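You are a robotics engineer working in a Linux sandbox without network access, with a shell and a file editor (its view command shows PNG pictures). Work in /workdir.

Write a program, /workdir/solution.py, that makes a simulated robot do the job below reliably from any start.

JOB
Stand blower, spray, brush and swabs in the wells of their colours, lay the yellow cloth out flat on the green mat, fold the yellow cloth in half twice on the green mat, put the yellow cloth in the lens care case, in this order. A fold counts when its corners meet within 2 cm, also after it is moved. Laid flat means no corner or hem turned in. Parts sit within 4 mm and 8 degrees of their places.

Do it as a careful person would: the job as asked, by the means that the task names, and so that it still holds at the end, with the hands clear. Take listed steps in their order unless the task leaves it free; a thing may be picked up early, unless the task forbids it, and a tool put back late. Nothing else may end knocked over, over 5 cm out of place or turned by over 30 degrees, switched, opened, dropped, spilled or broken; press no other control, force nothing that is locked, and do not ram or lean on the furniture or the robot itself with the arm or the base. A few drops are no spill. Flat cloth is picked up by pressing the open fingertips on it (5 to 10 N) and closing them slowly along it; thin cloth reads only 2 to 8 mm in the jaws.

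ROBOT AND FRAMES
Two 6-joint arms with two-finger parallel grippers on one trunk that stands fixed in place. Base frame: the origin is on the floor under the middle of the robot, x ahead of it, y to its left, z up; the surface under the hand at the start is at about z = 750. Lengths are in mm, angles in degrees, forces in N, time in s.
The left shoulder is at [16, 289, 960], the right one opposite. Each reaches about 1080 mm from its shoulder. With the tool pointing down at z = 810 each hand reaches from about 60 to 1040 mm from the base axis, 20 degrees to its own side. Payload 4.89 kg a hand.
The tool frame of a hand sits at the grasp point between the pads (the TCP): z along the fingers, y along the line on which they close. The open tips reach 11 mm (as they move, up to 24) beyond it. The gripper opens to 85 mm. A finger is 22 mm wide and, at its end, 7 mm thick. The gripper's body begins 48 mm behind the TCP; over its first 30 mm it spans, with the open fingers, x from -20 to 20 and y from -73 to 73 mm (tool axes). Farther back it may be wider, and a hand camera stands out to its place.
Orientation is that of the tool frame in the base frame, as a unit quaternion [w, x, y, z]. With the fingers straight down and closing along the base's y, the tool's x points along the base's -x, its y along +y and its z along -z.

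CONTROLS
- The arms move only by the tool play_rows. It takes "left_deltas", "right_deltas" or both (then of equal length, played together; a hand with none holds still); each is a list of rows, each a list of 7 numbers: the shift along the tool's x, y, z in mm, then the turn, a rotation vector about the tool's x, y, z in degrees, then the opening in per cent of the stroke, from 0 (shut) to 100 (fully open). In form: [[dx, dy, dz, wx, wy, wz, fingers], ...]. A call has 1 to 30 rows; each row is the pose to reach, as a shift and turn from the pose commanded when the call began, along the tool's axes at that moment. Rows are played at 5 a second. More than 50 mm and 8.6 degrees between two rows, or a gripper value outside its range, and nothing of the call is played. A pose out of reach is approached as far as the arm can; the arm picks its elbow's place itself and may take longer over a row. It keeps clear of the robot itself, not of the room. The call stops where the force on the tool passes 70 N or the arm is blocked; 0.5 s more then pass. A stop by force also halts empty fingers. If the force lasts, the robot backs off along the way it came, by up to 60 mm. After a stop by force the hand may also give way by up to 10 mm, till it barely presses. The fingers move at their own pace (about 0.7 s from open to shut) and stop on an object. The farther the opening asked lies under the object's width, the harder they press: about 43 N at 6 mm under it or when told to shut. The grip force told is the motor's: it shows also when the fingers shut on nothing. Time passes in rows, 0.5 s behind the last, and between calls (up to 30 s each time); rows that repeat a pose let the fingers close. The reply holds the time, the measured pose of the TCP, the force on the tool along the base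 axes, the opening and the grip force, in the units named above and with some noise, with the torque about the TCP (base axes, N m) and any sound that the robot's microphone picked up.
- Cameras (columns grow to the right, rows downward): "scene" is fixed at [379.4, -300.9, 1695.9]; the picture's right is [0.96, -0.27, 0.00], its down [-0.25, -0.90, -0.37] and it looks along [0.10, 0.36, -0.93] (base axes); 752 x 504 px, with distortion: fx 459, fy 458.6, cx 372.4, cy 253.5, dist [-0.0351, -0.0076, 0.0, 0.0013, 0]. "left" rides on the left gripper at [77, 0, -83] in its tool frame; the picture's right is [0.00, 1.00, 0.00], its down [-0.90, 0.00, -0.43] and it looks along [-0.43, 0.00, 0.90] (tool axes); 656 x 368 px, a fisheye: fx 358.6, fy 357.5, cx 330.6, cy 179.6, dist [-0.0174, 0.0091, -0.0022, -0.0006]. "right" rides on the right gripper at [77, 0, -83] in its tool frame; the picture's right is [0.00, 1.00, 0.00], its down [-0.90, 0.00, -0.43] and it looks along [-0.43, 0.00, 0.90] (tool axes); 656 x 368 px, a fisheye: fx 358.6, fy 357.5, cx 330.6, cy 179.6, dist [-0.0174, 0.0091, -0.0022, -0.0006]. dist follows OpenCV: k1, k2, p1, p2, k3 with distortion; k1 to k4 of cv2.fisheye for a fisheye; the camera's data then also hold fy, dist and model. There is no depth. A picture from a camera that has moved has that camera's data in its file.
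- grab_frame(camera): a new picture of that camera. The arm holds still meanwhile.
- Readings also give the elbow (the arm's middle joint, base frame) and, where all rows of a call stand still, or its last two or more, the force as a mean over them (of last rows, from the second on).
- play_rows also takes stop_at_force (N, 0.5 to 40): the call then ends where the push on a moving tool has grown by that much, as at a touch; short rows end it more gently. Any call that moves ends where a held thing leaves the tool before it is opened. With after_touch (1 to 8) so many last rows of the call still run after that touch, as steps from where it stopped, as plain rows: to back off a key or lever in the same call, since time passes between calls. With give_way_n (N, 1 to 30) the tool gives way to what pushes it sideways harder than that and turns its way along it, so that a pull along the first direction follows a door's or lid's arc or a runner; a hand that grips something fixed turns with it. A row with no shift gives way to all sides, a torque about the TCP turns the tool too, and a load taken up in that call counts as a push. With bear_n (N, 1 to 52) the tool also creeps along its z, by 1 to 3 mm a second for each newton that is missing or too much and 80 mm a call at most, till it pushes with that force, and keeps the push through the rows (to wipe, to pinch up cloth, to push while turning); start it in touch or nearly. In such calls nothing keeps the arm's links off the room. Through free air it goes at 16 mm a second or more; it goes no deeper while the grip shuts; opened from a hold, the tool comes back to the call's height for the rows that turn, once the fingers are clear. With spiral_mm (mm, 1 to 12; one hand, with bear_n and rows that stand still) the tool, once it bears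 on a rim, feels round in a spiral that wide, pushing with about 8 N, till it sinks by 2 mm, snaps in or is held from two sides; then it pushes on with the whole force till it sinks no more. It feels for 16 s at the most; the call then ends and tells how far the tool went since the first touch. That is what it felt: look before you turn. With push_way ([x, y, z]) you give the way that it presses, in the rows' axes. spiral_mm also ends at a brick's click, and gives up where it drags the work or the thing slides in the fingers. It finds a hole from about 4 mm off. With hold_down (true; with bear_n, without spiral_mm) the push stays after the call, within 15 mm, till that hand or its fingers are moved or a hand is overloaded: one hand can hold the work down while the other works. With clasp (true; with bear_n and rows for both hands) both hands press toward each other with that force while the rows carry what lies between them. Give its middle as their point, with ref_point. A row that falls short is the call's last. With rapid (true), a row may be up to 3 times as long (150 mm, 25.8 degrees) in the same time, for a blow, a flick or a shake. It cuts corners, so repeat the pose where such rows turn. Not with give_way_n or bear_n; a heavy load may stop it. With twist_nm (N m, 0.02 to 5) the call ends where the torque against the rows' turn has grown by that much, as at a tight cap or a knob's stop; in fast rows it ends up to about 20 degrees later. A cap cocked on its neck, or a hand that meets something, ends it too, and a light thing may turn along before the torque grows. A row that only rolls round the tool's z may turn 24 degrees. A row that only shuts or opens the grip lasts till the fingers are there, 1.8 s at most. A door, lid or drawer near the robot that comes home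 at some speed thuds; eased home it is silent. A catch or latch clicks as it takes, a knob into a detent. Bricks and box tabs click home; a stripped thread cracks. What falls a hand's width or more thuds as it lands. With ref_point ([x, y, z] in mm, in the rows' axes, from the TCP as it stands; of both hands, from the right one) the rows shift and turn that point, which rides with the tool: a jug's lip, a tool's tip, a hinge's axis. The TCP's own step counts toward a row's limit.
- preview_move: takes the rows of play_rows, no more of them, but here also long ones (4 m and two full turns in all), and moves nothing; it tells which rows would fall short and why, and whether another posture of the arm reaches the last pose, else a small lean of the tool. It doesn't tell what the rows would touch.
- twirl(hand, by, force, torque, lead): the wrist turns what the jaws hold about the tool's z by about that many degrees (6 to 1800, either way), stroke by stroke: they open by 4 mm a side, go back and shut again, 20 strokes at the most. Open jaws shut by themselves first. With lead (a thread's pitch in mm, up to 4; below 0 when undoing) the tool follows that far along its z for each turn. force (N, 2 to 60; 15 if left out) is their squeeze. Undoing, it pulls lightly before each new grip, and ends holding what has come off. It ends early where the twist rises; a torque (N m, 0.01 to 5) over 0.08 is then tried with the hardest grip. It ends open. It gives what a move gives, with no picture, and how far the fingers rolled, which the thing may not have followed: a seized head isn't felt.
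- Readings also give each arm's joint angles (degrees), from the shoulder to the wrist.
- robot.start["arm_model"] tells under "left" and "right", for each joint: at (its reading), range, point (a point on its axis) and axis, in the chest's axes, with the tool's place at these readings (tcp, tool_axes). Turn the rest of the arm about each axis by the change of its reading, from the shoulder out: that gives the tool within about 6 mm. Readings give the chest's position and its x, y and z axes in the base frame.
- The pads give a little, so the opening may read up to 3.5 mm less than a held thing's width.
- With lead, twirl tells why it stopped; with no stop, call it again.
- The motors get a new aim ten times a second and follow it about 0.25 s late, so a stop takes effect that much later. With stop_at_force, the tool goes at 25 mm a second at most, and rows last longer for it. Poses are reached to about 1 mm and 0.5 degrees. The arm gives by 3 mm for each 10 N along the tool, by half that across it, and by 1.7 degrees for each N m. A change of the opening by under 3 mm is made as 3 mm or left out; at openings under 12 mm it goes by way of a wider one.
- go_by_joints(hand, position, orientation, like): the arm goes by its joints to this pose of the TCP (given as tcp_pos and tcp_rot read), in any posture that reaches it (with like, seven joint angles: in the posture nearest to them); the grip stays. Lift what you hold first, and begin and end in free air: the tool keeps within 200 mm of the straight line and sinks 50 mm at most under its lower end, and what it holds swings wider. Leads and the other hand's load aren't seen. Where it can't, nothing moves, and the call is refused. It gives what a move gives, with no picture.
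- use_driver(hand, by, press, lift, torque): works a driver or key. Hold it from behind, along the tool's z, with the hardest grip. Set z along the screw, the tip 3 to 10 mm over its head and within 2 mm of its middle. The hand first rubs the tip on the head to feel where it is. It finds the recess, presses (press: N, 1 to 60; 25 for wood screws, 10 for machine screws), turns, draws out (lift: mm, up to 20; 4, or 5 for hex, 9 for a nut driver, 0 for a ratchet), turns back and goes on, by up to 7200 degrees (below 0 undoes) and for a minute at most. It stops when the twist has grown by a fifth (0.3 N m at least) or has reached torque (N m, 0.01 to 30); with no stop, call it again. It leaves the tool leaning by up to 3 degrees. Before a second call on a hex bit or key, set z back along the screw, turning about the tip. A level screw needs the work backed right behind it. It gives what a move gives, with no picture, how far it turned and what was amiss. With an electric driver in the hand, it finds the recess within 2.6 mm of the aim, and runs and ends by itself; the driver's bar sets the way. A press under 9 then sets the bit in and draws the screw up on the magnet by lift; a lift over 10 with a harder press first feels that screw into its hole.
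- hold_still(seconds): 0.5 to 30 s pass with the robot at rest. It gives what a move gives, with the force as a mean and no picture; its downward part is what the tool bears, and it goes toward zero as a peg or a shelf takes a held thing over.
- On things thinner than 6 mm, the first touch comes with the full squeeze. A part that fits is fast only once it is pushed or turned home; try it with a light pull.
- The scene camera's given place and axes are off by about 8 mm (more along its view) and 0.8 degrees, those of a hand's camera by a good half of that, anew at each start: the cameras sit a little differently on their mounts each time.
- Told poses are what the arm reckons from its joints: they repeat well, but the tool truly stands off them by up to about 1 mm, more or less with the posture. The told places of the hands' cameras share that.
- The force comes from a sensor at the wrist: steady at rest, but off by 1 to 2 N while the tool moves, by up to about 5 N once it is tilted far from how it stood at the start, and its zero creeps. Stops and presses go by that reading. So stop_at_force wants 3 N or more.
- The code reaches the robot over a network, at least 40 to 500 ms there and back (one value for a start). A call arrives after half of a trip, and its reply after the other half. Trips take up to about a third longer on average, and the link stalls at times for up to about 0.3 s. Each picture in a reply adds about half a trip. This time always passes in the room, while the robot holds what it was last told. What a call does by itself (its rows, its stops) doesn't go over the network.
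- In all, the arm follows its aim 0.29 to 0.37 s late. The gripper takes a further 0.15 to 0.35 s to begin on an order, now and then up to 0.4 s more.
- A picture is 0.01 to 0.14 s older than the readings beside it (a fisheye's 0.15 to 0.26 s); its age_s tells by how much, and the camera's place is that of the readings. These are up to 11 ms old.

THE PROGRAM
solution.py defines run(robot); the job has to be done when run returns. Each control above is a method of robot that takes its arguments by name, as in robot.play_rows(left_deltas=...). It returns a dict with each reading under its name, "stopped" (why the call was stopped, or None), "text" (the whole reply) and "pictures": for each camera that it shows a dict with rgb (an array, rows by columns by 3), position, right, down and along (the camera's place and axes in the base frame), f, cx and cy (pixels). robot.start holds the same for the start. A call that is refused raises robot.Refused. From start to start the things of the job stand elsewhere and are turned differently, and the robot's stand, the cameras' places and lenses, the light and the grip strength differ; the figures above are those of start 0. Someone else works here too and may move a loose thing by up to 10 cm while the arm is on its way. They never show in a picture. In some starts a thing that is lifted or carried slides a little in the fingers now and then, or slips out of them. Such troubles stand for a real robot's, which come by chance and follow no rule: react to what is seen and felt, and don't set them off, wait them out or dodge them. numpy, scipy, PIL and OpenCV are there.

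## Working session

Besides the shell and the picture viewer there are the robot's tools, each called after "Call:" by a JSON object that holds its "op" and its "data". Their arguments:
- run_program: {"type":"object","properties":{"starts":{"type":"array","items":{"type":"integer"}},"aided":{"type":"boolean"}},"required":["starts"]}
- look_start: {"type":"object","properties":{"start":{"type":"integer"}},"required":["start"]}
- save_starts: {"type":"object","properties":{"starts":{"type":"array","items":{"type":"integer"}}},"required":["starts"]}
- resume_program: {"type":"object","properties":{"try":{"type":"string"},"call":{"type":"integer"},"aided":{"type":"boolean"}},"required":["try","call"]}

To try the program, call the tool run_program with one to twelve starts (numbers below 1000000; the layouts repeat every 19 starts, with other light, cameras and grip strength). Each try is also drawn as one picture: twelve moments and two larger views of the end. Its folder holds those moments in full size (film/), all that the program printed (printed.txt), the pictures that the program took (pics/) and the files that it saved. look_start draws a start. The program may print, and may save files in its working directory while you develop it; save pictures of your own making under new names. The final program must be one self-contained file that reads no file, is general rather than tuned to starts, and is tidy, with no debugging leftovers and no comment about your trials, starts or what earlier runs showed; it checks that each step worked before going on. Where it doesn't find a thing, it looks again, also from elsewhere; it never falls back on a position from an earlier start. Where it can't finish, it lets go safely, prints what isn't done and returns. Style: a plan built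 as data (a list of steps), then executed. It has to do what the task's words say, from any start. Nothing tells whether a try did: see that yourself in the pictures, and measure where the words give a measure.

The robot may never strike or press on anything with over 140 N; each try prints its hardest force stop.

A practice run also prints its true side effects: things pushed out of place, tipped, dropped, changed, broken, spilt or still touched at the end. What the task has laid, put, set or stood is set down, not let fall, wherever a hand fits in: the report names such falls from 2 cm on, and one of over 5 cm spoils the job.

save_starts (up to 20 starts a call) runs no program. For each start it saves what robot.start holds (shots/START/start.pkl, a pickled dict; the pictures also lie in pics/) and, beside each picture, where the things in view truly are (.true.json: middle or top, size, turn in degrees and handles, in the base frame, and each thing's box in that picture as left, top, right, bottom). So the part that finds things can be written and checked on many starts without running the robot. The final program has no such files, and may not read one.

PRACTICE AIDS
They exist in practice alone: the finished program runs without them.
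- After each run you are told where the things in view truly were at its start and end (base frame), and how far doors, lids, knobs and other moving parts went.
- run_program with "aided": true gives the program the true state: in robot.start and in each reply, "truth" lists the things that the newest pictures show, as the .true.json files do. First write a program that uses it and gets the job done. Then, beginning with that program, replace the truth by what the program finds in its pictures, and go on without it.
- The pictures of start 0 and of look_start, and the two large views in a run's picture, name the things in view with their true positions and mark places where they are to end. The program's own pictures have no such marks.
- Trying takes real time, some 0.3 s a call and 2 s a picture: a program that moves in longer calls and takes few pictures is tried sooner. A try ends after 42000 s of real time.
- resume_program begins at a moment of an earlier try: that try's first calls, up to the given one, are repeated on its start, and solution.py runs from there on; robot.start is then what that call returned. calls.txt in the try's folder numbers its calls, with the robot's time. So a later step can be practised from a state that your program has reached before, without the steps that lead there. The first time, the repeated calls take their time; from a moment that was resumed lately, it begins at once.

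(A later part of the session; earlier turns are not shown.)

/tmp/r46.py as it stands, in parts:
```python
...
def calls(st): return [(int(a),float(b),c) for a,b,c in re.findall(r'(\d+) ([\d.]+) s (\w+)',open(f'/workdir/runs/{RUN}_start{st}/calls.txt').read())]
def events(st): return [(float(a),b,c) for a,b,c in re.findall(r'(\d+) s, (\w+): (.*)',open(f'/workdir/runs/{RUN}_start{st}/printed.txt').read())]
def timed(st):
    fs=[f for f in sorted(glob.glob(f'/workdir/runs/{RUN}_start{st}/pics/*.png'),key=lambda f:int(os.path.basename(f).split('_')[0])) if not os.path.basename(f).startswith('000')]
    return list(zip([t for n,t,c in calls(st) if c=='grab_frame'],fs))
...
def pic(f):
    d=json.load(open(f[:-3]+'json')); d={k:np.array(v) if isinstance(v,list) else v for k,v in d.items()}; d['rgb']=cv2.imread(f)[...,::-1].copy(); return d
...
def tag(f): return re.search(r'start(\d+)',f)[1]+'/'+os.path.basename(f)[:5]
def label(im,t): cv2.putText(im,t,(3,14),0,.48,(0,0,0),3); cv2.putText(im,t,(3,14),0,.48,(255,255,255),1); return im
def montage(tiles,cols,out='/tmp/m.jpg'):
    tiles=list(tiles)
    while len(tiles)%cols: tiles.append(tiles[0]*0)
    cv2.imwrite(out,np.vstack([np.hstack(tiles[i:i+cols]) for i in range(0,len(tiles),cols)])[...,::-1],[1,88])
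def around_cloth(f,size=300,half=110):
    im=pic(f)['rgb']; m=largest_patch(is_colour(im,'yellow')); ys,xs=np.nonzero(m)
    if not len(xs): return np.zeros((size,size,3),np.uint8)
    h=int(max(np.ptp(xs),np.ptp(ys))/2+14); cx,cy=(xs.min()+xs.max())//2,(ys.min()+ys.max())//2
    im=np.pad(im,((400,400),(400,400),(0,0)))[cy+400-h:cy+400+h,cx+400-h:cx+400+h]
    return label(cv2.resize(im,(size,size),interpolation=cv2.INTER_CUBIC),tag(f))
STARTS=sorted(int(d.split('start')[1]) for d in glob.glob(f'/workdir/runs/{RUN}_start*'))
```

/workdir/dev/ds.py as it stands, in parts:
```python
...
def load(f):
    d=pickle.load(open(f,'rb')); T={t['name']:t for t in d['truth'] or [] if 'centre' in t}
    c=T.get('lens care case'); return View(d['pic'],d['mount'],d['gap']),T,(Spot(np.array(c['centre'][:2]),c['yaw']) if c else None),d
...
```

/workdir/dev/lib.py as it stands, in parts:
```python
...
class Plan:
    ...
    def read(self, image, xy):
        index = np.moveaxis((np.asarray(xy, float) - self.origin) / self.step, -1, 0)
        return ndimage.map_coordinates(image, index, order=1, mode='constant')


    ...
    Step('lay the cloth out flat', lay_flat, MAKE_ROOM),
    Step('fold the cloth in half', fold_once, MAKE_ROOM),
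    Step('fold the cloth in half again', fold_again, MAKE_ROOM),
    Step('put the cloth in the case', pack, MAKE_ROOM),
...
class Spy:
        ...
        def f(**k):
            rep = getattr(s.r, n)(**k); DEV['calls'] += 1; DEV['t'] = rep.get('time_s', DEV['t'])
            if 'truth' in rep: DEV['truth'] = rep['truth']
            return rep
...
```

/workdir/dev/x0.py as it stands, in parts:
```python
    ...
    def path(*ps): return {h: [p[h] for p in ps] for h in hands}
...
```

View /tmp/m.jpg

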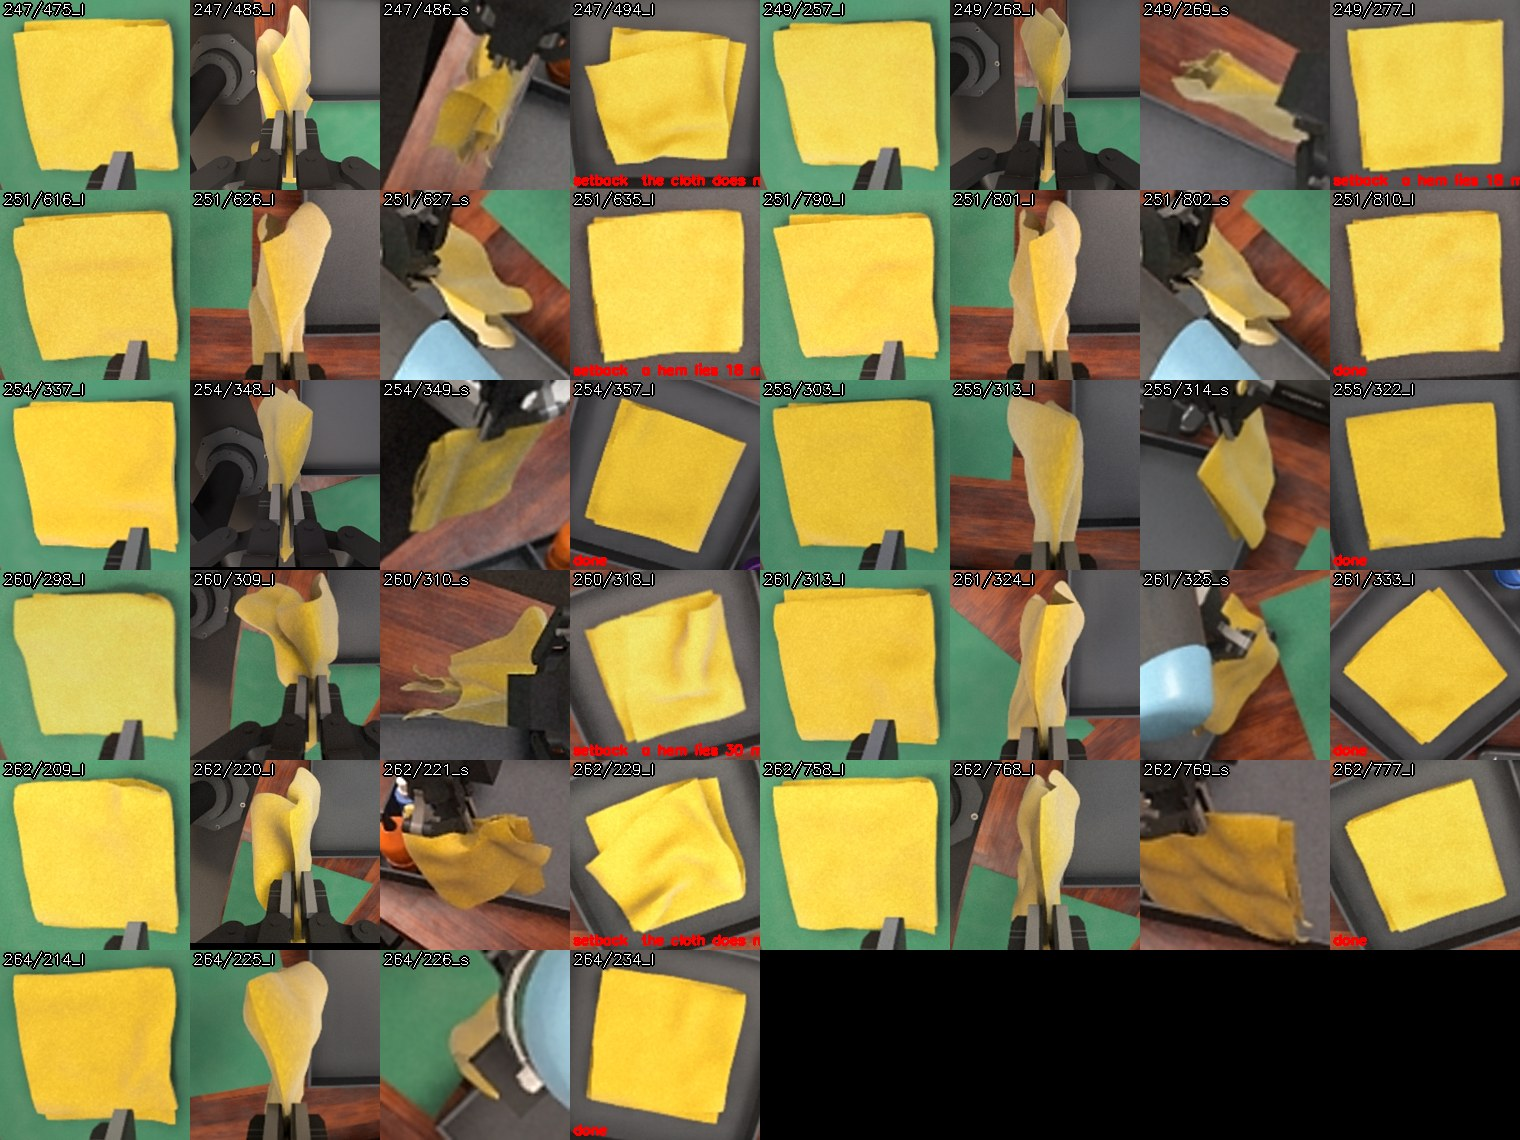

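```bash
cd /workdir; cat > /tmp/b3.py <<'E'
exec(open('/tmp/r46.py').read())
rows=[]
for st in STARTS:
    ev=events(st)
    for i,(t,k,txt) in enumerate(ev):
        if txt.startswith('put the cloth'):
            t0=ev[i-1][0]
            fs=[(tt,f) for tt,f in timed(st) if t0+.7<tt<=t+.6]
            k2=[j for j,(tt,f) in enumerate(fs) if f.endswith('scene.png')]
            if not k2: continue
            j=k2[-1]
            im=pic(fs[j-1][1])['rgb'][100:368,250:410]
            im=label(cv2.resize(im,None,fx=1.6,fy=1.6,interpolation=cv2.INTER_CUBIC),tag(fs[j-1][1]))
            rows.append(im)
            print(st,t,[round(b-a,1) for (n,a,c),(n2,b,c2) in zip(calls(st),calls(st)[1:]) if fs[j-2][0]<b<=fs[j-1][0]])
montage(rows,6,'/tmp/m.jpg')
E
python3 /tmp/b3.py; grep -h "SCOOP\|GAPS hang \|GAPS tray\|GAPS laid\|GAPS fold2" runs/045_start*/printed.txt runs/045_start*/*.log 2>/dev/null | head -5; ls runs/045_start229
```

```text
247 1136.0 [2.7, 2.2, 1.8, 3.1, 2.4, 2.1, 1.6, 3.8, 3.8, 0.3]
249 582.0 [2.4, 2.0, 1.5, 2.2, 2.2, 1.9, 1.3, 3.6, 3.4, 0.1]
251 1439.0 [2.5, 1.9, 1.5, 2.2, 2.1, 1.2, 1.4, 3.5, 3.6, 0.1]
251 1866.0 [2.4, 1.9, 1.6, 2.2, 2.1, 1.8, 1.3, 3.6, 3.7, 0.1]
254 703.0 [2.5, 2.0, 1.6, 2.2, 2.2, 1.8, 1.4, 3.6, 4.1, 0.1]
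255 743.0 [2.9, 2.4, 2.0, 2.6, 2.6, 2.5, 1.7, 4.0, 4.1, 0.4]
260 655.0 [2.7, 2.0, 1.7, 2.3, 2.2, 2.3, 1.5, 3.6, 3.3, 0.2]
261 651.0 [2.4, 1.9, 1.5, 2.2, 2.1, 1.9, 1.4, 3.5, 3.2, 0.1]
262 435.0 [2.3, 1.9, 1.4, 2.1, 2.0, 1.9, 1.3, 3.4, 3.5, 0.0]
262 1646.0 [2.3, 1.9, 1.4, 2.1, 2.0, 1.8, 1.3, 3.4, 3.5, 0.1]
264 438.0 [2.2, 1.9, 1.4, 2.0, 2.1, 1.6, 1.2, 3.5, 3.2, 0.1, 0.0]
calls.txt
film
film.png
log.txt
pics
printed.txt
solution.py
state_flat0.pkl
state_packet0.pkl
state_strip0.pkl
state_tray0.pkl
v014_left.pkl
v016_left.pkl
v017_scene.pkl
v019_left.pkl
v029_left.pkl
v032_right.pkl
v042_left.pkl
v043_right.pkl
v052_left.pkl
v053_right.pkl
v065_left.pkl
v066_right.pkl
v068_left.pkl
v069_right.pkl
v081_left.pkl
v082_right.pkl
v088_left.pkl
v089_right.pkl
v091_left.pkl
v092_right.pkl
v100_right.pkl
v105_left.pkl
v106_right.pkl
v108_left.pkl
v109_right.pkl
v113_right.pkl
v121_right.pkl
v125_right.pkl
v130_left.pkl
v131_right.pkl
v134_left.pkl
v136_left.pkl
v138_left.pkl
v140_left.pkl
v143_left.pkl
v145_left.pkl
v147_left.pkl
v149_left.pkl
v151_left.pkl
v153_left.pkl
v155_left.pkl
v157_left.pkl
v158_scene.pkl
v162_left.pkl
v167_left.pkl
v169_left.pkl
v171_left.pkl
v173_left.pkl
```

View /tmp/m.jpg

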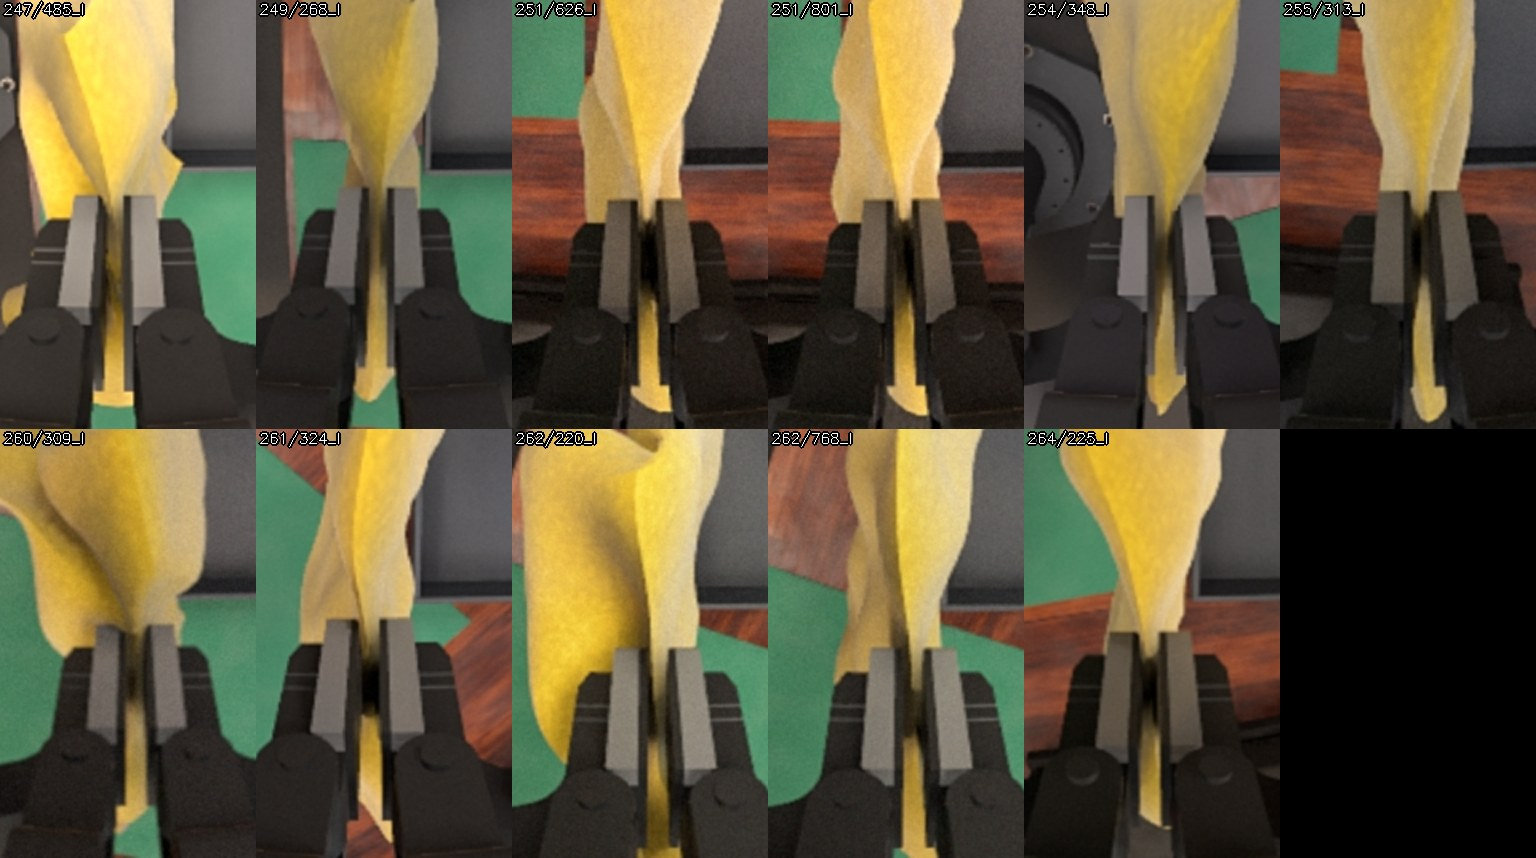

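```bash
cd /workdir; for s in runs/045_start* runs/044_start*; do echo "== $s"; grep -h "SCOOP\|GAPS hang \|GAPS tray\|GAPS laid\|GAPS fold2\|CREASE" $s/log.txt | cut -c1-150; done | head -150; grep -n "def ct\|def gaps\|def spy" -A12 dev/dev_*.py dev/*.py 2>/dev/null | grep -v "^dev/e[0-9]\|^dev/final" | head -60
```

```text
== runs/045_start229
[131 325.3|2418] GAPS fold2 [7, 12, 7, 9, 9, 12] [134.99 127.96] 0.93
[140 348.1|2500] CREASE [575.63  -3.02] [571.13  -3.02]
[152 365.7|2768] SCOOP 4.3 [542.13  -3.02 756.87]
[155 369.8|2853] GAPS hang [67, 24, 18, 84, 79, 13] 4.1
[162 386.5|3159] GAPS laid [46, 22, 4, 61, 46, 21] [-0.6 -1.5  1.5] 4.3 68.64 -90
[167 394.2|3258] GAPS tray [46, 21, 4, 61, 46, 21] [134.9 132.2] 0.94
== runs/045_start230
[151 369.6|2593] GAPS fold2 [7, 11, 8, 9, 6, 5] [129.98 128.26] 0.95
[160 393.2|2684] CREASE [631.    46.98] [627.  47.]
[172 411.0|2924] SCOOP 3.9 [598.    47.12 755.87]
[175 415.2|2992] GAPS hang [17, 14, 14, 26, 22, 9] 3.9
[182 429.9|3192] GAPS laid [14, 12, 8, 19, 14, 9] [-1.3  0.2  0.1] 3.9 0.14 -90
[187 439.3|3270] GAPS tray [14, 12, 7, 19, 13, 10] [133.   130.88] 0.97
== runs/045_start231
== runs/045_start232
[103 239.7|1950] GAPS fold2 [16, 7, 6, 11, 14, 4] [133.02 131.97] 0.96
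[112 260.4|2001] CREASE [530.    96.96] [525.    96.96]
[124 274.1|2148] SCOOP 4.0 [496.    96.98 756.37]
[127 277.8|2192] GAPS hang [22, 19, 12, 6, 11, 8] 4.0
[134 290.0|2312] GAPS laid [16, 9, 7, 9, 10, 2] [ 0.3 -0.5  0.2] 3.6 92.77 -90
[141 298.4|2375] GAPS tray [16, 10, 8, 9, 10, 2] [136.95 132.07] 0.95
[149 315.5|2435] GAPS tray [16, 10, 8, 9, 10, 2] [136.95 132.08] 0.95
== runs/045_start235
[144 314.6|2210] GAPS fold2 [2, 12, 11, 14, 12, 8] [130.88 128.95] 0.95
[153 335.0|2258] CREASE [580.04  -2.75] [575.91  -2.7 ]
[165 348.1|2416] SCOOP 4.4 [546.91  -2.37 756.57]
[168 351.7|2465] GAPS hang [5, 26, 20, 28, 21, 11] 4.4
[175 363.9|2654] GAPS laid [2, 16, 11, 16, 12, 9] [ 0.1 -1.   1. ] 4.4 70.91 -90
[180 370.4|2724] GAPS tray [1, 16, 12, 16, 12, 10] [131.71 133.  ] 0.96
[199 409.7|2946] GAPS tray [2, 16, 10, 17, 12, 9] [131.72 133.88] 0.97
== runs/045_start236
[111 248.8|1912] GAPS fold2 [17, 9, 5, 10, 16, 6] [133.56 127.58] 0.96
[120 269.9|1957] CREASE [528.87  46.34] [523.48  46.51]
[132 284.5|2112] SCOOP 3.9 [494.5   47.46 755.77]
[135 288.3|2156] GAPS hang [29, 16, 10, 14, 22, 10] 3.9
[142 301.6|2318] GAPS laid [16, 11, 7, 7, 12, 6] [ 0.3 -1.1  0.2] 3.6 98.14 -90
[149 310.6|2387] GAPS tray [15, 10, 6, 7, 12, 6] [134.58 129.95] 0.96
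[170 358.7|2608] GAPS tray [16, 9, 6, 7, 12, 5] [135.99 130.26] 0.96
== runs/045_start239
[109 282.2|1943] GAPS fold2 [12, 13, 7, 3, 9, 11] [132.38 129.44] 0.95
[118 306.4|2006] CREASE [578.74  45.86] [573.75  46.13]
[130 326.6|2194] SCOOP 3.9 [544.79  47.64 756.27]
[133 331.0|2245] GAPS hang [22, 19, 21, 6, 14, 17] 3.9
[140 346.1|2454] GAPS laid [10, 8, 8, 3, 6, 4] [-0.5  0.4  0.4] 3.9 62.11 -90
[145 354.5|2534] GAPS tray [9, 7, 8, 3, 6, 4] [133.05 134.7 ] 0.96
[173 420.1|2833] GAPS tray [10, 7, 9, 4, 6, 4] [133.87 135.23] 0.96
== runs/045_start241
[121 281.1|1992] GAPS fold2 [10, 15, 7, 11, 6, 9] [133.41 129.02] 0.95
[130 302.8|2042] CREASE [683.02  45.15] [678.52  45.24]
[142 318.0|2204] SCOOP 3.9 [649.53  45.84 756.47]
[145 321.8|2248] GAPS hang [17, 16, 14, 21, 22, 5] 3.9
[152 335.1|2433] GAPS laid [13, 11, 4, 15, 13, 7] [-0.9 -0.1  0.5] 3.9 17.16 -90
[157 343.4|2501] GAPS tray [12, 10, 3, 14, 11, 8] [133.64 129.73] 0.98
[175 382.1|2686] GAPS tray [12, 11, 3, 14, 12, 8] [133.53 130.56] 0.98
== runs/045_start242
[145 312.6|2281] GAPS fold2 [8, 14, 5, 11, 4, 10] [134.11 128.86] 0.96
[154 332.5|2332] CREASE [531.06  -5.85] [525.06  -5.84]
[166 345.7|2508] SCOOP 3.7 [496.06  -5.78 756.57]
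[169 349.3|2571] GAPS hang [17, 15, 12, 25, 23, 5] 3.7
[176 360.9|2820] GAPS laid [14, 9, 4, 18, 13, 6] [-0.6  0.1 -0.3] 3.7 57.21 -90
[181 367.4|2899] GAPS tray [13, 9, 4, 17, 12, 6] [131.51 132.87] 0.97
[199 403.2|3081] GAPS tray [13, 9, 4, 16, 11, 7] [133.31 131.91] 0.97
== runs/045_start243
[103 260.1|1872] GAPS fold2 [12, 13, 13, 11, 10, 2] [132.   127.99] 0.97
[112 282.3|1924] CREASE [534.  -3.] [528.5  -3. ]
[124 298.5|2100] SCOOP 4.5 [499.5   -3.   756.27]
[127 302.4|2149] GAPS hang [19, 26, 26, 15, 19, 7] 4.5
[134 316.4|2295] GAPS laid [12, 16, 17, 8, 9, 3] [-0.2 -0.4  0.1] 3.9 20.11 -90
[139 324.7|2363] GAPS tray [11, 15, 15, 8, 8, 3] [134.17 131.66] 0.96
[145 338.7|2407] GAPS tray [11, 15, 15, 8, 8, 3] [133.76 131.44] 0.97
== runs/045_start244
[156 360.2|2837] GAPS fold2 [15, 17, 4, 9, 13, 13] [128.  130.7] 0.95
[165 380.8|2916] CREASE [733.86   0.37] [728.86   0.37]
[177 394.6|3106] SCOOP 4.2 [699.86   0.37 756.27]
[180 398.3|3160] GAPS hang [29, 21, 6, 10, 31, 23] 4.2
[187 411.6|3350] GAPS laid [13, 11, 2, 6, 11, 9] [-0.8 -0.4 -0.2] 4.2 4.53 -90
== runs/045_start246
== runs/044_start228
[173 411.8|2262] GAPS fold2 [13, 8, 3, 5, 14, 9] [133.12 126.76] 0.97
[178 424.1|2291] CREASE [581.01  48.95] [575.51  49.08]
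[190 441.8|2512] SCOOP 3.7 [546.52  49.78 756.57]
[193 446.0|2571] GAPS hang [26, 9, 12, 19, 30, 13] 3.7
[200 463.8|2788] GAPS laid [9, 4, 2, 5, 8, 4] [ 0.   0.  -0.2] 3.7 -0.23 -90
[205 473.2|2849] GAPS tray [8, 4, 2, 4, 8, 4] [135.62 131.07] 0.97
[221 503.9|2977] GAPS tray [8, 3, 3, 5, 8, 4] [136.46 131.79] 0.96
== runs/044_start229
[268 641.5|3710] GAPS fold2 [14, 7, 3, 8, 15, 8] [131.95 129.  ] 0.96
[273 653.3|3738] CREASE [580.08  -2.5 ] [575.08  -2.5 ]
[285 671.0|3909] SCOOP 4.1 [546.08  -2.5  756.57]
[288 675.1|3959] GAPS hang [30, 19, 12, 13, 26, 16] 4.1
[295 692.1|4136] GAPS laid [13, 8, 2, 6, 11, 7] [-0.2  0.1 -0.1] 4.1 68.67 -90
[300 699.5|4198] GAPS tray [12, 9, 2, 5, 11, 7] [137.69 131.95] 0.95
[316 731.6|4347] GAPS tray [12, 9, 2, 5, 11, 8] [138.51 132.12] 0.95
== runs/044_start231
[315 770.3|3934] GAPS fold2 [7, 6, 10, 2, 17, 16] [132.22 128.04] 0.97
[320 783.0|3965] CREASE [731.52  45.41] [726.46  45.49]
[332 800.2|4154] SCOOP 3.6 [697.46  45.92 756.57]
[335 804.4|4209] GAPS hang [6, 20, 9, 14, 14, 26] 3.6
[342 822.6|4423] GAPS laid [6, 7, 5, 1, 10, 11] [-0.3 -0.4  0. ] 3.6 93.15 -90
[349 832.9|4500] GAPS tray [7, 8, 5, 1, 11, 11] [136.09 131.75] 0.95
[367 868.8|4652] GAPS tray [16, 17, 6, 3, 21, 22] [141.13 137.51] 0.93
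== runs/044_start233
[199 457.5|2616] GAPS fold2 [12, 9, 10, 11, 14, 7] [133.21 128.97] 0.96
[204 469.4|2650] CREASE [684.87  40.81] [678.88  41.02]
[216 485.8|2845] SCOOP 4.0 [649.89  42.   756.77]
[219 489.7|2891] GAPS hang [15, 20, 9, 7, 22, 25] 4.0
[226 506.6|3063] GAPS laid [10, 8, 5, 10, 13, 9] [-0.4 -1.3 -0.6] 3.5 19.97 -90
[231 514.9|3113] GAPS tray [10, 8, 6, 10, 13, 8] [133.33 131.12] 0.97
[247 540.9|3217] GAPS tray [10, 8, 6, 10, 14, 9] [132.69 131.65] 0.97
== runs/044_start234
[240 561.2|2959] GAPS fold2 [11, 6, 5, 5, 14, 9] [131.43 129.71] 0.96
[245 572.8|2988] CREASE [731.15  -7.17] [724.97  -6.86]
[257 588.4|3146] SCOOP 4.1 [696.    -5.4  756.87]
[260 592.3|3191] GAPS hang [22, 16, 7, 8, 21, 13] 4.1
[267 605.5|3342] GAPS laid [9, 5, 4, 5, 9, 5] [-1.5  0.1 -0.8] 3.6 66.62 -90
[272 612.4|3402] GAPS tray [9, 4, 4, 5, 9, 5] [131.51 134.13] 0.97
[288 643.7|3519] GAPS tray [9, 5, 4, 5, 8, 5] [132.16 134.59] 0.97
== runs/044_start237
[318 711.3|4244] GAPS fold2 [13, 14, 4, 12, 14, 14] [130.32 136.06] 0.91
== runs/044_start238
[331 730.4|4005] GAPS fold2 [24, 22, 10, 13, 25, 18] [137.   141.97] 0.91
[433 957.7|5962] GAPS fold2 [41, 25, 31, 24, 23, 7] [139.38 128.02] 0.91
== runs/044_start239
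[382 942.0|4075] GAPS fold2 [10, 14, 14, 12, 13, 18] [133.21 128.46] 0.97
[387 955.4|4108] CREASE [580.1   45.99] [574.7   46.17]
[399 974.0|4304] SCOOP 4.8 [545.71  47.15 756.57]
[402 978.3|4356] GAPS hang [14, 16, 20, 14, 18, 22] 4.8
[409 994.2|4550] GAPS laid [7, 19, 22, 15, 23, 24] [-0.3  0.6 -0.4] 4.8 36.08 -90
[414 1003.1|4619] GAPS tray [8, 19, 22, 15, 24, 24] [135.84 132.95] 0.96
[430 1037.4|4747] GAPS tray [8, 19, 22, 15, 23, 24] [135.78 133.91] 0.96
== runs/044_start240
[188 409.1|2594] GAPS fold2 [13, 11, 2, 6, 14, 11] [132.79 126.11] 0.97
[193 420.1|2624] CREASE [582.82  95.58] [576.82  95.66]
[205 433.3|2786] SCOOP 3.5 [547.83  96.02 756.87]
[208 436.9|2833] GAPS hang [19, 17, 11, 7, 24, 23] 3.5
[215 449.1|2970] GAPS laid [11, 9, 3, 6, 12, 8] [-0.1 -1.1  0.6] 3.5 29.22 -90
[220 456.5|3025] GAPS tray [11, 8, 3, 6, 12, 8] [133.44 132.68] 0.96
[224 462.2|3041] GAPS tray [11, 8, 3, 6, 12, 8] [132.74 132.86] 0.96
== runs/044_start241
[320 721.3|4126] GAPS fold2 [15, 18, 23, 14, 22, 12] [132.01 127.86] 0.96
[325 733.0|4158] CREASE [684.    44.06] [679.    44.06]
[337 748.7|4324] SCOOP 4.5 [650.    44.06 756.37]
[340 752.6|4371] GAPS hang [16, 20, 25, 15, 26, 14] 4.5
[347 766.0|4538] GAPS laid [10, 19, 25, 15, 23, 10] [-0.7 -0.3 -0.1] 4.5 17.85 -90
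[352 774.2|4594] GAPS tray [9, 19, 25, 15, 23, 11] [134.78 130.05] 0.97
[368 803.5|4755] GAPS tray [9, 19, 25, 15, 23, 10] [134.93 130.36] 0.97
== runs/044_start244
[239 527.7|2931] GAPS fold2 [40, 42, 39, 5, 3, 7] [132.4  121.84] 0.97
[244 538.4|2955] CREASE [733.4   -6.94] [726.41  -6.77]
dev/devhooks.py:27:def ct(tag=''):
dev/devhooks.py-28-    t = truth('yellow cloth')
dev/devhooks.py-29-    if t is None: return None
dev/devhooks.py-30-    oc = np.array(t['own_corners']); note('TRUE', tag, oc.astype(int).tolist(), 'open', t['lies_open'], 'top', t['top_z'], 'sides', norm(oc - np.roll(oc, -1, 0)).round().tolist()); return oc
dev/devhooks.py-31-def save_state(b, tag):
dev/devhooks.py-32-    d = {k: v for k, v in b.__dict__.items() if k not in ('rig', 'outlooks')}
dev/devhooks.py-33-    d = {k: (('Spot', tuple(v)) if isinstance(v, Spot) else ('Cloth', tuple(v._replace(corners=[tuple(c) for c in v.corners]))) if isinstance(v, Cloth) else [i.name for i in v] if k == 'stood' else v) for k, v in d.items()}
dev/devhooks.py-34-    pickle.dump({'bench': d, 'mounts': b.rig.mounts, 'aim': {h: tuple(b.rig.aim[h]) for h in HANDS}, 'shoulder': b.rig.shoulder, 'readings': {k: v for k, v in b.rig.readings.items() if k != 'pictures'}}, open(f"state_{tag}.pkl", 'wb')); note('STATE', tag)
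dev/devhooks.py-35-def load_state(robot, path):
dev/devhooks.py-36-    d = pickle.load(open(path, 'rb')); r = robot.start
dev/devhooks.py-37-    robot.start = {**d['readings'], **r}
dev/devhooks.py-38-    b = Bench(robot)
dev/devhooks.py-39-    for k, v in d['bench'].items():
--
dev/devhooks.py:47:def spy(rig, h):
dev/devhooks.py-48-    aim = rig.aim[h]; rig.view(h); rig.aim[h] = aim
dev/devhooks.py-49-V = dict(tol2=22, flip=3, peer=False, fold2=[dict(start=-1, contact=6, lean=28, force=6, pin=0)] * 4, scoop=[dict(depth=d) for d in (29, 38, 24, 33)])
dev/devhooks.py-50-def peek(b, tag):
dev/devhooks.py-51-    b.rig.view('scene'); return ct(tag)
dev/devhooks.py:52:def gaps(oc):
dev/devhooks.py-53-    if oc is None: return None
dev/devhooks.py-54-    return [int(round(norm(oc[i] - oc[j]))) for i, j in itertools.combinations(range(4), 2)]
dev/devhooks.py-55-def inspect(b, spots, tag, level=MAT_Z):
dev/devhooks.py-56-    """spots: hand -> (xy, yaw)"""
dev/devhooks.py-57-    rig = b.rig
dev/devhooks.py-58-    for h in HANDS:
dev/devhooks.py-59-        if h not in spots: b.park(h)
dev/devhooks.py-60-    for back, height in ((110, 150), (45, 170)):
dev/devhooks.py-61-        rig.move({h: rig.over(h, camera_over(xy, level + height, yaw, back), 850) for h, (xy, yaw) in spots.items()}, hold=2)
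dev/devhooks.py-62-        for h in spots: rig.view(h); note('INSPECT', tag, h, xy_list(spots[h][0]))
dev/devhooks.py-63-def xy_list(p): return [round(float(x), 1) for x in p]
dev/devhooks.py-64-
--
--
dev/lib.py:207:        def gaps(x):
dev/lib.py-208-            trial = dict(zip(names, x.reshape(-1, 6)))
dev/lib.py-209-            out = []
dev/lib.py-210-            for a, b, rays_a, rays_b, levels in links:
dev/lib.py-211-                (eye_a, axes_a), (eye_b, axes_b) = a[1].pose(trial[a[0]]), b[1].pose(trial[b[0]])
dev/lib.py-212-                out.append(hit_level(eye_a, rays_a @ axes_a.T, levels) - hit_level(eye_b, rays_b @ axes_b.T, levels))
dev/lib.py-213-            return np.concatenate(out)
dev/lib.py-214-
dev/lib.py-215-        for scale in (4.0, 0.7):
dev/lib.py-216-            values = least_squares(lambda x: np.concatenate([gaps(x).ravel(), x / spread]), values,
dev/lib.py-217-                                   loss='cauchy', f_scale=scale, x_scale=spread, max_nfev=25).x
dev/lib.py-218-    return dict(zip(names, values.reshape(-1, 6)))
dev/lib.py-219-
--
dev/lib.py:2377:def ct(tag=''):
dev/lib.py-2378-    t = truth('yellow cloth')
dev/lib.py-2379-    if t is None: return None
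dev/lib.py-2380-    oc = np.array(t['own_corners']); note('TRUE', tag, oc.astype(int).tolist(), 'open', t['lies_open'], 'top', t['top_z'], 'sides', norm(oc - np.roll(oc, -1, 0)).round().tolist()); return oc
dev/lib.py-2381-def save_state(b, tag):
dev/lib.py-2382-    d = {k: v for k, v in b.__dict__.items() if k not in ('rig', 'outlooks')}
dev/lib.py-2383-    d = {k: (('Spot', tuple(v)) if isinstance(v, Spot) else ('Cloth', tuple(v._replace(corners=[tuple(c) for c in v.corners]))) if isinstance(v, Cloth) else [i.name for i in v] if k == 'stood' else v) for k, v in d.items()}
dev/lib.py-2384-    pickle.dump({'bench': d, 'mounts': b.rig.mounts, 'aim': {h: tuple(b.rig.aim[h]) for h in HANDS}, 'shoulder': b.rig.shoulder, 'readings': {k: v for k, v in b.rig.readings.items() if k != 'pictures'}}, open(f"state_{tag}.pkl", 'wb')); note('STATE', tag)
dev/lib.py-2385-def load_state(robot, path):
dev/lib.py-2386-    d = pickle.load(open(path, 'rb')); r = robot.start
dev/lib.py-2387-    robot.start = {**d['readings'], **r}
dev/lib.py-2388-    b = Bench(robot)
```

```bash
cd /workdir; grep -h "TRUE scooped\|TRUE hang \|TRUE fold2\|TRUE laid" runs/045_start229/log.txt runs/045_start230/log.txt runs/045_start236/log.txt | cut -c1-220; cat > /tmp/b4.py <<'E'
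import os; os.environ['RUN']='045'
exec(open('/tmp/r46.py').read())
tiles=[]
for st,a,b in ((229,140,158),(230,160,178),(236,120,138)):
    fs=[f for f in sorted(glob.glob(f'/workdir/runs/045_start{st}/v*_left.pkl')) if a<=int(os.path.basename(f)[1:4])<=b]
    for f in fs[:9]:
        v=pickle.load(open(f,'rb'))
        im=(v['rgb'] if isinstance(v,dict) else v[0]['rgb'])
        tiles.append(label(cv2.resize(im[0:300,190:470],(196,210)),f'{st}/{os.path.basename(f)[1:4]}'))
    while len(tiles)%9: tiles.append(tiles[0]*0)
montage(tiles,9)
E
python3 /tmp/b4.py
```

```text
[131 325.3|2418] TRUE fold2 [[456, -64, 759], [461, -59, 760], [466, -61, 753], [454, -60, 754]] open 0.27 top 774.0 sides [7.0, 9.0, 12.0, 7.0]
[153 365.7|2774] TRUE scooped [[447, -61, 756], [456, -56, 758], [466, -62, 753], [448, -58, 753]] open 0.24 top 784.0 sides [10.0, 13.0, 18.0, 4.0]
[155 369.8|2853] TRUE hang [[488, -56, 865], [468, 6, 879], [507, -68, 872], [504, -62, 861]] open 0.11 top 992.0 sides [67.0, 84.0, 13.0, 18.0]
[162 386.5|3159] TRUE laid [[629, 212, 769], [586, 228, 766], [647, 222, 762], [629, 212, 765]] open 0.25 top 793.0 sides [46.0, 61.0, 21.0, 4.0]
[151 369.6|2593] TRUE fold2 [[503, -14, 757], [506, -8, 760], [512, -10, 753], [507, -8, 754]] open 0.27 top 770.0 sides [7.0, 9.0, 5.0, 8.0]
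[173 411.0|2930] TRUE scooped [[500, -12, 756], [505, -9, 761], [512, -10, 753], [504, -7, 753]] open 0.24 top 783.0 sides [8.0, 11.0, 9.0, 7.0]
[175 415.2|2992] TRUE hang [[554, -13, 867], [545, 1, 871], [567, -12, 873], [566, -6, 867]] open 0.1 top 994.0 sides [17.0, 26.0, 9.0, 14.0]
[182 429.9|3192] TRUE laid [[572, 251, 764], [572, 264, 769], [582, 252, 758], [574, 256, 758]] open 0.25 top 785.0 sides [14.0, 19.0, 9.0, 8.0]
[111 248.8|1912] TRUE fold2 [[405, -13, 764], [417, -8, 753], [408, -11, 756], [403, -12, 759]] open 0.27 top 772.0 sides [17.0, 10.0, 6.0, 5.0]
[133 284.5|2114] TRUE scooped [[397, -11, 763], [416, -8, 753], [403, -9, 755], [396, -11, 757]] open 0.25 top 782.0 sides [22.0, 13.0, 8.0, 6.0]
[135 288.3|2156] TRUE hang [[452, -14, 875], [479, -5, 872], [467, -12, 869], [458, -9, 868]] open 0.08 top 992.0 sides [29.0, 14.0, 10.0, 10.0]
[142 301.6|2318] TRUE laid [[639, 332, 769], [630, 334, 756], [635, 331, 759], [640, 331, 762]] open 0.25 top 782.0 sides [16.0, 7.0, 6.0, 7.0]Traceback (most recent call last):
  File "/tmp/b4.py", line 8, in <module>
    im=(v['rgb'] if isinstance(v,dict) else v[0]['rgb'])
        ~^^^^^^^
KeyError: 'rgb'
```

View /tmp/m.jpg

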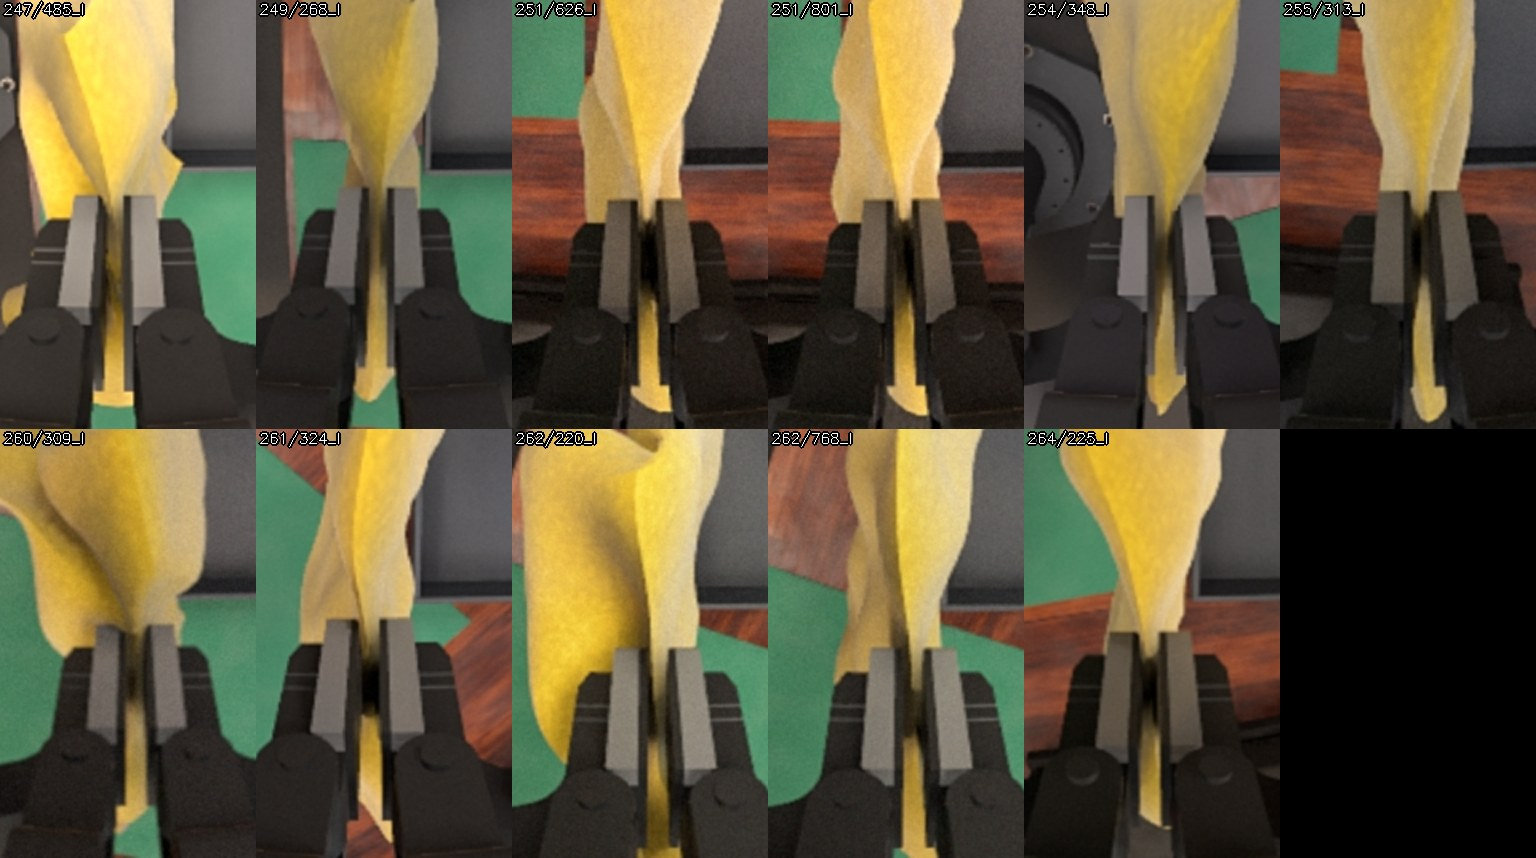

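```bash
cd /workdir; cat > /tmp/b5.py <<'E'
exec(open('/tmp/r46.py').read())
tiles=[]
for st in STARTS:
    ev=events(st)+[(1e9,'x','fold the cloth in half again: refused')]
    for i,(t,k,txt) in enumerate(ev):
        if txt.startswith('fold the cloth in half again') and ev[i-1][2]=='fold the cloth in half':
            t0=ev[i-1][0]
            fs=[(tt,f) for tt,f in timed(st) if t0-1.5<tt<=t+.6]
            cs=[(n,tt,c) for n,tt,c in calls(st) if t0+.6<tt<=t+.6]
            print(st,int(t0),txt[28:70],' '.join(('G' if c[0]=='g' else f'{b-a:.1f}') for (n,a,_),(n2,b,c) in zip(cs,cs[1:])))
            im=around_cloth(fs[1][1],250); cv2.putText(im,txt[30:58] or 'ok',(3,244),0,.5,(255,0,0),2); tiles.append(im)
montage(tiles,6)
E
python3 /tmp/b5.py
```

```text
247 530  G G 3.1 2.3 2.1 G 2.9 1.8 8.0 1.6 2.4 2.0 1.2 4.2 4.1 4.2 1.1 2.2 1.8 4.9 G G 3.9 3.5 G 5.1 G
247 1010  G 6.4 G G 3.1 2.2 2.1 G 2.9 1.8 8.1 1.5 2.4 2.1 1.1 4.2 4.2 4.1 1.2 1.9 1.8 5.1 G G 3.8 3.6 G 5.1 G
249 460  G G 2.8 2.0 2.0 G 2.9 1.5 8.0 1.4 2.1 2.4 1.0 3.9 4.0 4.0 0.9 1.8 1.6 4.7 G G 3.6 3.3 G 4.9 G
251 426 : a hem lies 29 mm inside the others 6.2 G G 2.8 2.0 1.9 G 2.7 1.5 8.2 1.4 2.1 1.5 1.0 3.9 4.0 4.0 0.9 1.8 1.5 5.0 G G 3.7 3.4 G
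251 695 : a hem lies 20 mm inside the others G G 2.8 2.0 1.9 G 2.7 1.5 7.6 1.4 2.1 2.8 1.0 3.9 4.6 4.0 0.9 1.8 1.6 4.7 G G 3.8 3.3 G
251 978 : a hem lies 20 mm inside the others 6.1 G G 2.9 2.0 1.9 G 2.6 1.6 8.1 1.4 2.1 2.4 1.0 3.9 4.0 4.0 1.0 1.8 1.6 4.9 G G 3.7 3.4 G
251 1317  G G 2.8 2.0 2.0 G 2.6 1.6 8.0 1.4 2.1 2.0 1.1 4.0 4.6 3.9 1.0 1.8 1.5 4.8 G G 3.8 3.3 G 4.8 G
251 1739  6.7 G G 2.9 1.9 2.0 G 2.7 1.5 7.6 1.3 2.2 1.7 0.9 4.0 4.6 4.0 0.9 2.0 1.6 4.7 G G 3.7 3.4 G 4.8 G
254 584  G G 2.8 2.0 2.0 G 2.7 1.6 3.3 1.4 2.2 1.7 1.1 4.0 4.0 4.0 1.0 2.0 1.6 4.8 G G 3.4 3.4 G 4.8 G
255 591  6.7 G G 3.3 2.4 2.3 G 3.4 1.9 7.9 1.7 2.5 3.3 1.4 4.3 4.4 4.2 1.3 2.2 1.9 5.1 G G 4.0 3.7 G 5.3 G
258 360 : a hem lies 18 mm inside the others 6.8 G G 2.9 2.0 2.0 G 2.7 1.6 3.0 2.1 2.2 1.7 1.0 4.4 4.0 4.0 1.0 1.9 1.7 4.8 G G 3.6 3.4 G 4.9 G
258 706 : stopped in row 7 (right hand): the held  G G 2.9 2.0 2.0 G 2.7 1.6 7.9 1.4 2.5
258 1284 : the folded cloth measures 129 by 216 mm G G 3.0 2.0 2.0 G 2.9 1.7 7.8 1.0 1.1 2.0 1.6 6.2 G
260 534  6.9 G G 3.0 2.0 2.1 G 2.8 1.6 4.1 1.5 2.2 2.8 1.1 4.3 4.1 4.1 1.1 1.8 1.7 4.8 G G 3.9 3.5 G 5.0 G
260 892 : a hem lies 25 mm inside the others G G 3.0 2.1 2.1 G 2.8 1.7 8.5 1.4 2.3 1.8 1.1 4.0 4.1 4.2 1.0 2.1 1.7 4.9 G G 4.0 3.4 G 5.1 G
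260 1269 : stopped in row 6 (left hand): the held t 6.3 G G 3.0 2.1 2.0 G 2.8 1.7 8.1 1.5 2.3 1.6
260 1679 : the folded cloth measures 133 by 131 mm 6.3 G G 3.0 2.1 2.1 G 2.9 1.6 8.5 1.5 2.2 2.0 1.1 4.0 4.1 4.2 1.0 1.9 1.7 5.0 G G
261 530  G G 2.8 1.9 2.0 G 2.6 1.5 7.5 1.4 2.1 1.8 0.9 3.9 4.0 3.9 1.0 1.7 1.5 4.8 G G 3.1 3.3 G 4.9 G
262 330  G G 2.7 1.9 1.8 G 2.5 1.4 3.5 1.3 2.0 2.0 0.9 3.8 4.0 3.9 0.8 1.7 1.4 4.7 G G 3.0 3.3 G 4.7 G
262 733 : the folded cloth measures 124 by 220 mm G G 2.7 1.8 1.9 G 2.5 1.5 7.4 1.0 0.8 1.9 1.5 6.0 G G
262 1038 : the folded cloth measures 135 by 131 mm G G 2.7 1.8 1.9 G 2.6 1.4 4.1 1.2 2.1 1.2 0.9 3.8 3.9 3.8 0.9 1.6 1.5 4.6 G G
262 1531  G G 2.7 1.9 1.8 G 2.7 1.4 8.3 1.3 2.0 1.8 0.9 3.8 3.9 3.8 0.9 1.6 1.5 4.8 G G 3.0 3.3 G 4.7 G
263 420 : a hem lies 39 mm inside the others G G 2.8 2.0 2.0 G 2.6 1.6 7.7 1.4 2.2 1.9 1.0 3.9 4.0 3.9 1.0 1.7 1.6 5.0 G G 3.5 3.4 G 4.9 G
263 748 : stopped in row 11 (left hand): the held  G G 2.8 2.0 1.9 G 3.3 1.6 8.3 1.4 2.1 2.5
263 1044 : a hem lies 22 mm inside the others 6.2 G G 2.8 2.0 1.9 G 2.6 2.3 8.1 1.4 2.1 3.3 1.0 3.9 4.1 4.0 0.9 1.8 1.6 4.7 G G 3.5 3.4 G
263 1367 : a hem lies 18 mm inside the others G G 2.8 2.0 1.9 G 2.6 1.6 7.3 1.4 2.4 2.6 1.0 3.9 4.0 4.0 0.9 1.8 1.5 4.8 G G 3.5 3.3 G 4.8 G
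264 320  G G 2.6 1.9 1.8 G 2.5 1.4 7.5 1.2 2.0 1.7 0.8 3.9 3.8 3.8 0.9 1.6 1.5 4.6 G G 3.4 3.2 G 4.7 G
265 424 : the yellow cloth 6.1 G G 2.9 2.0 1.9 G 2.8 1.6 7.9 1.4 2.1 1.9 0.9 4.0
265 794 : refused G G 2.8 1.9 2.0 G 2.6 1.6 7.9 1.3 2.1 2.5 1.0 3.9 2.6 1.8 1.6 4.3 5.3 1.2 3.3 1.4 3.7
```

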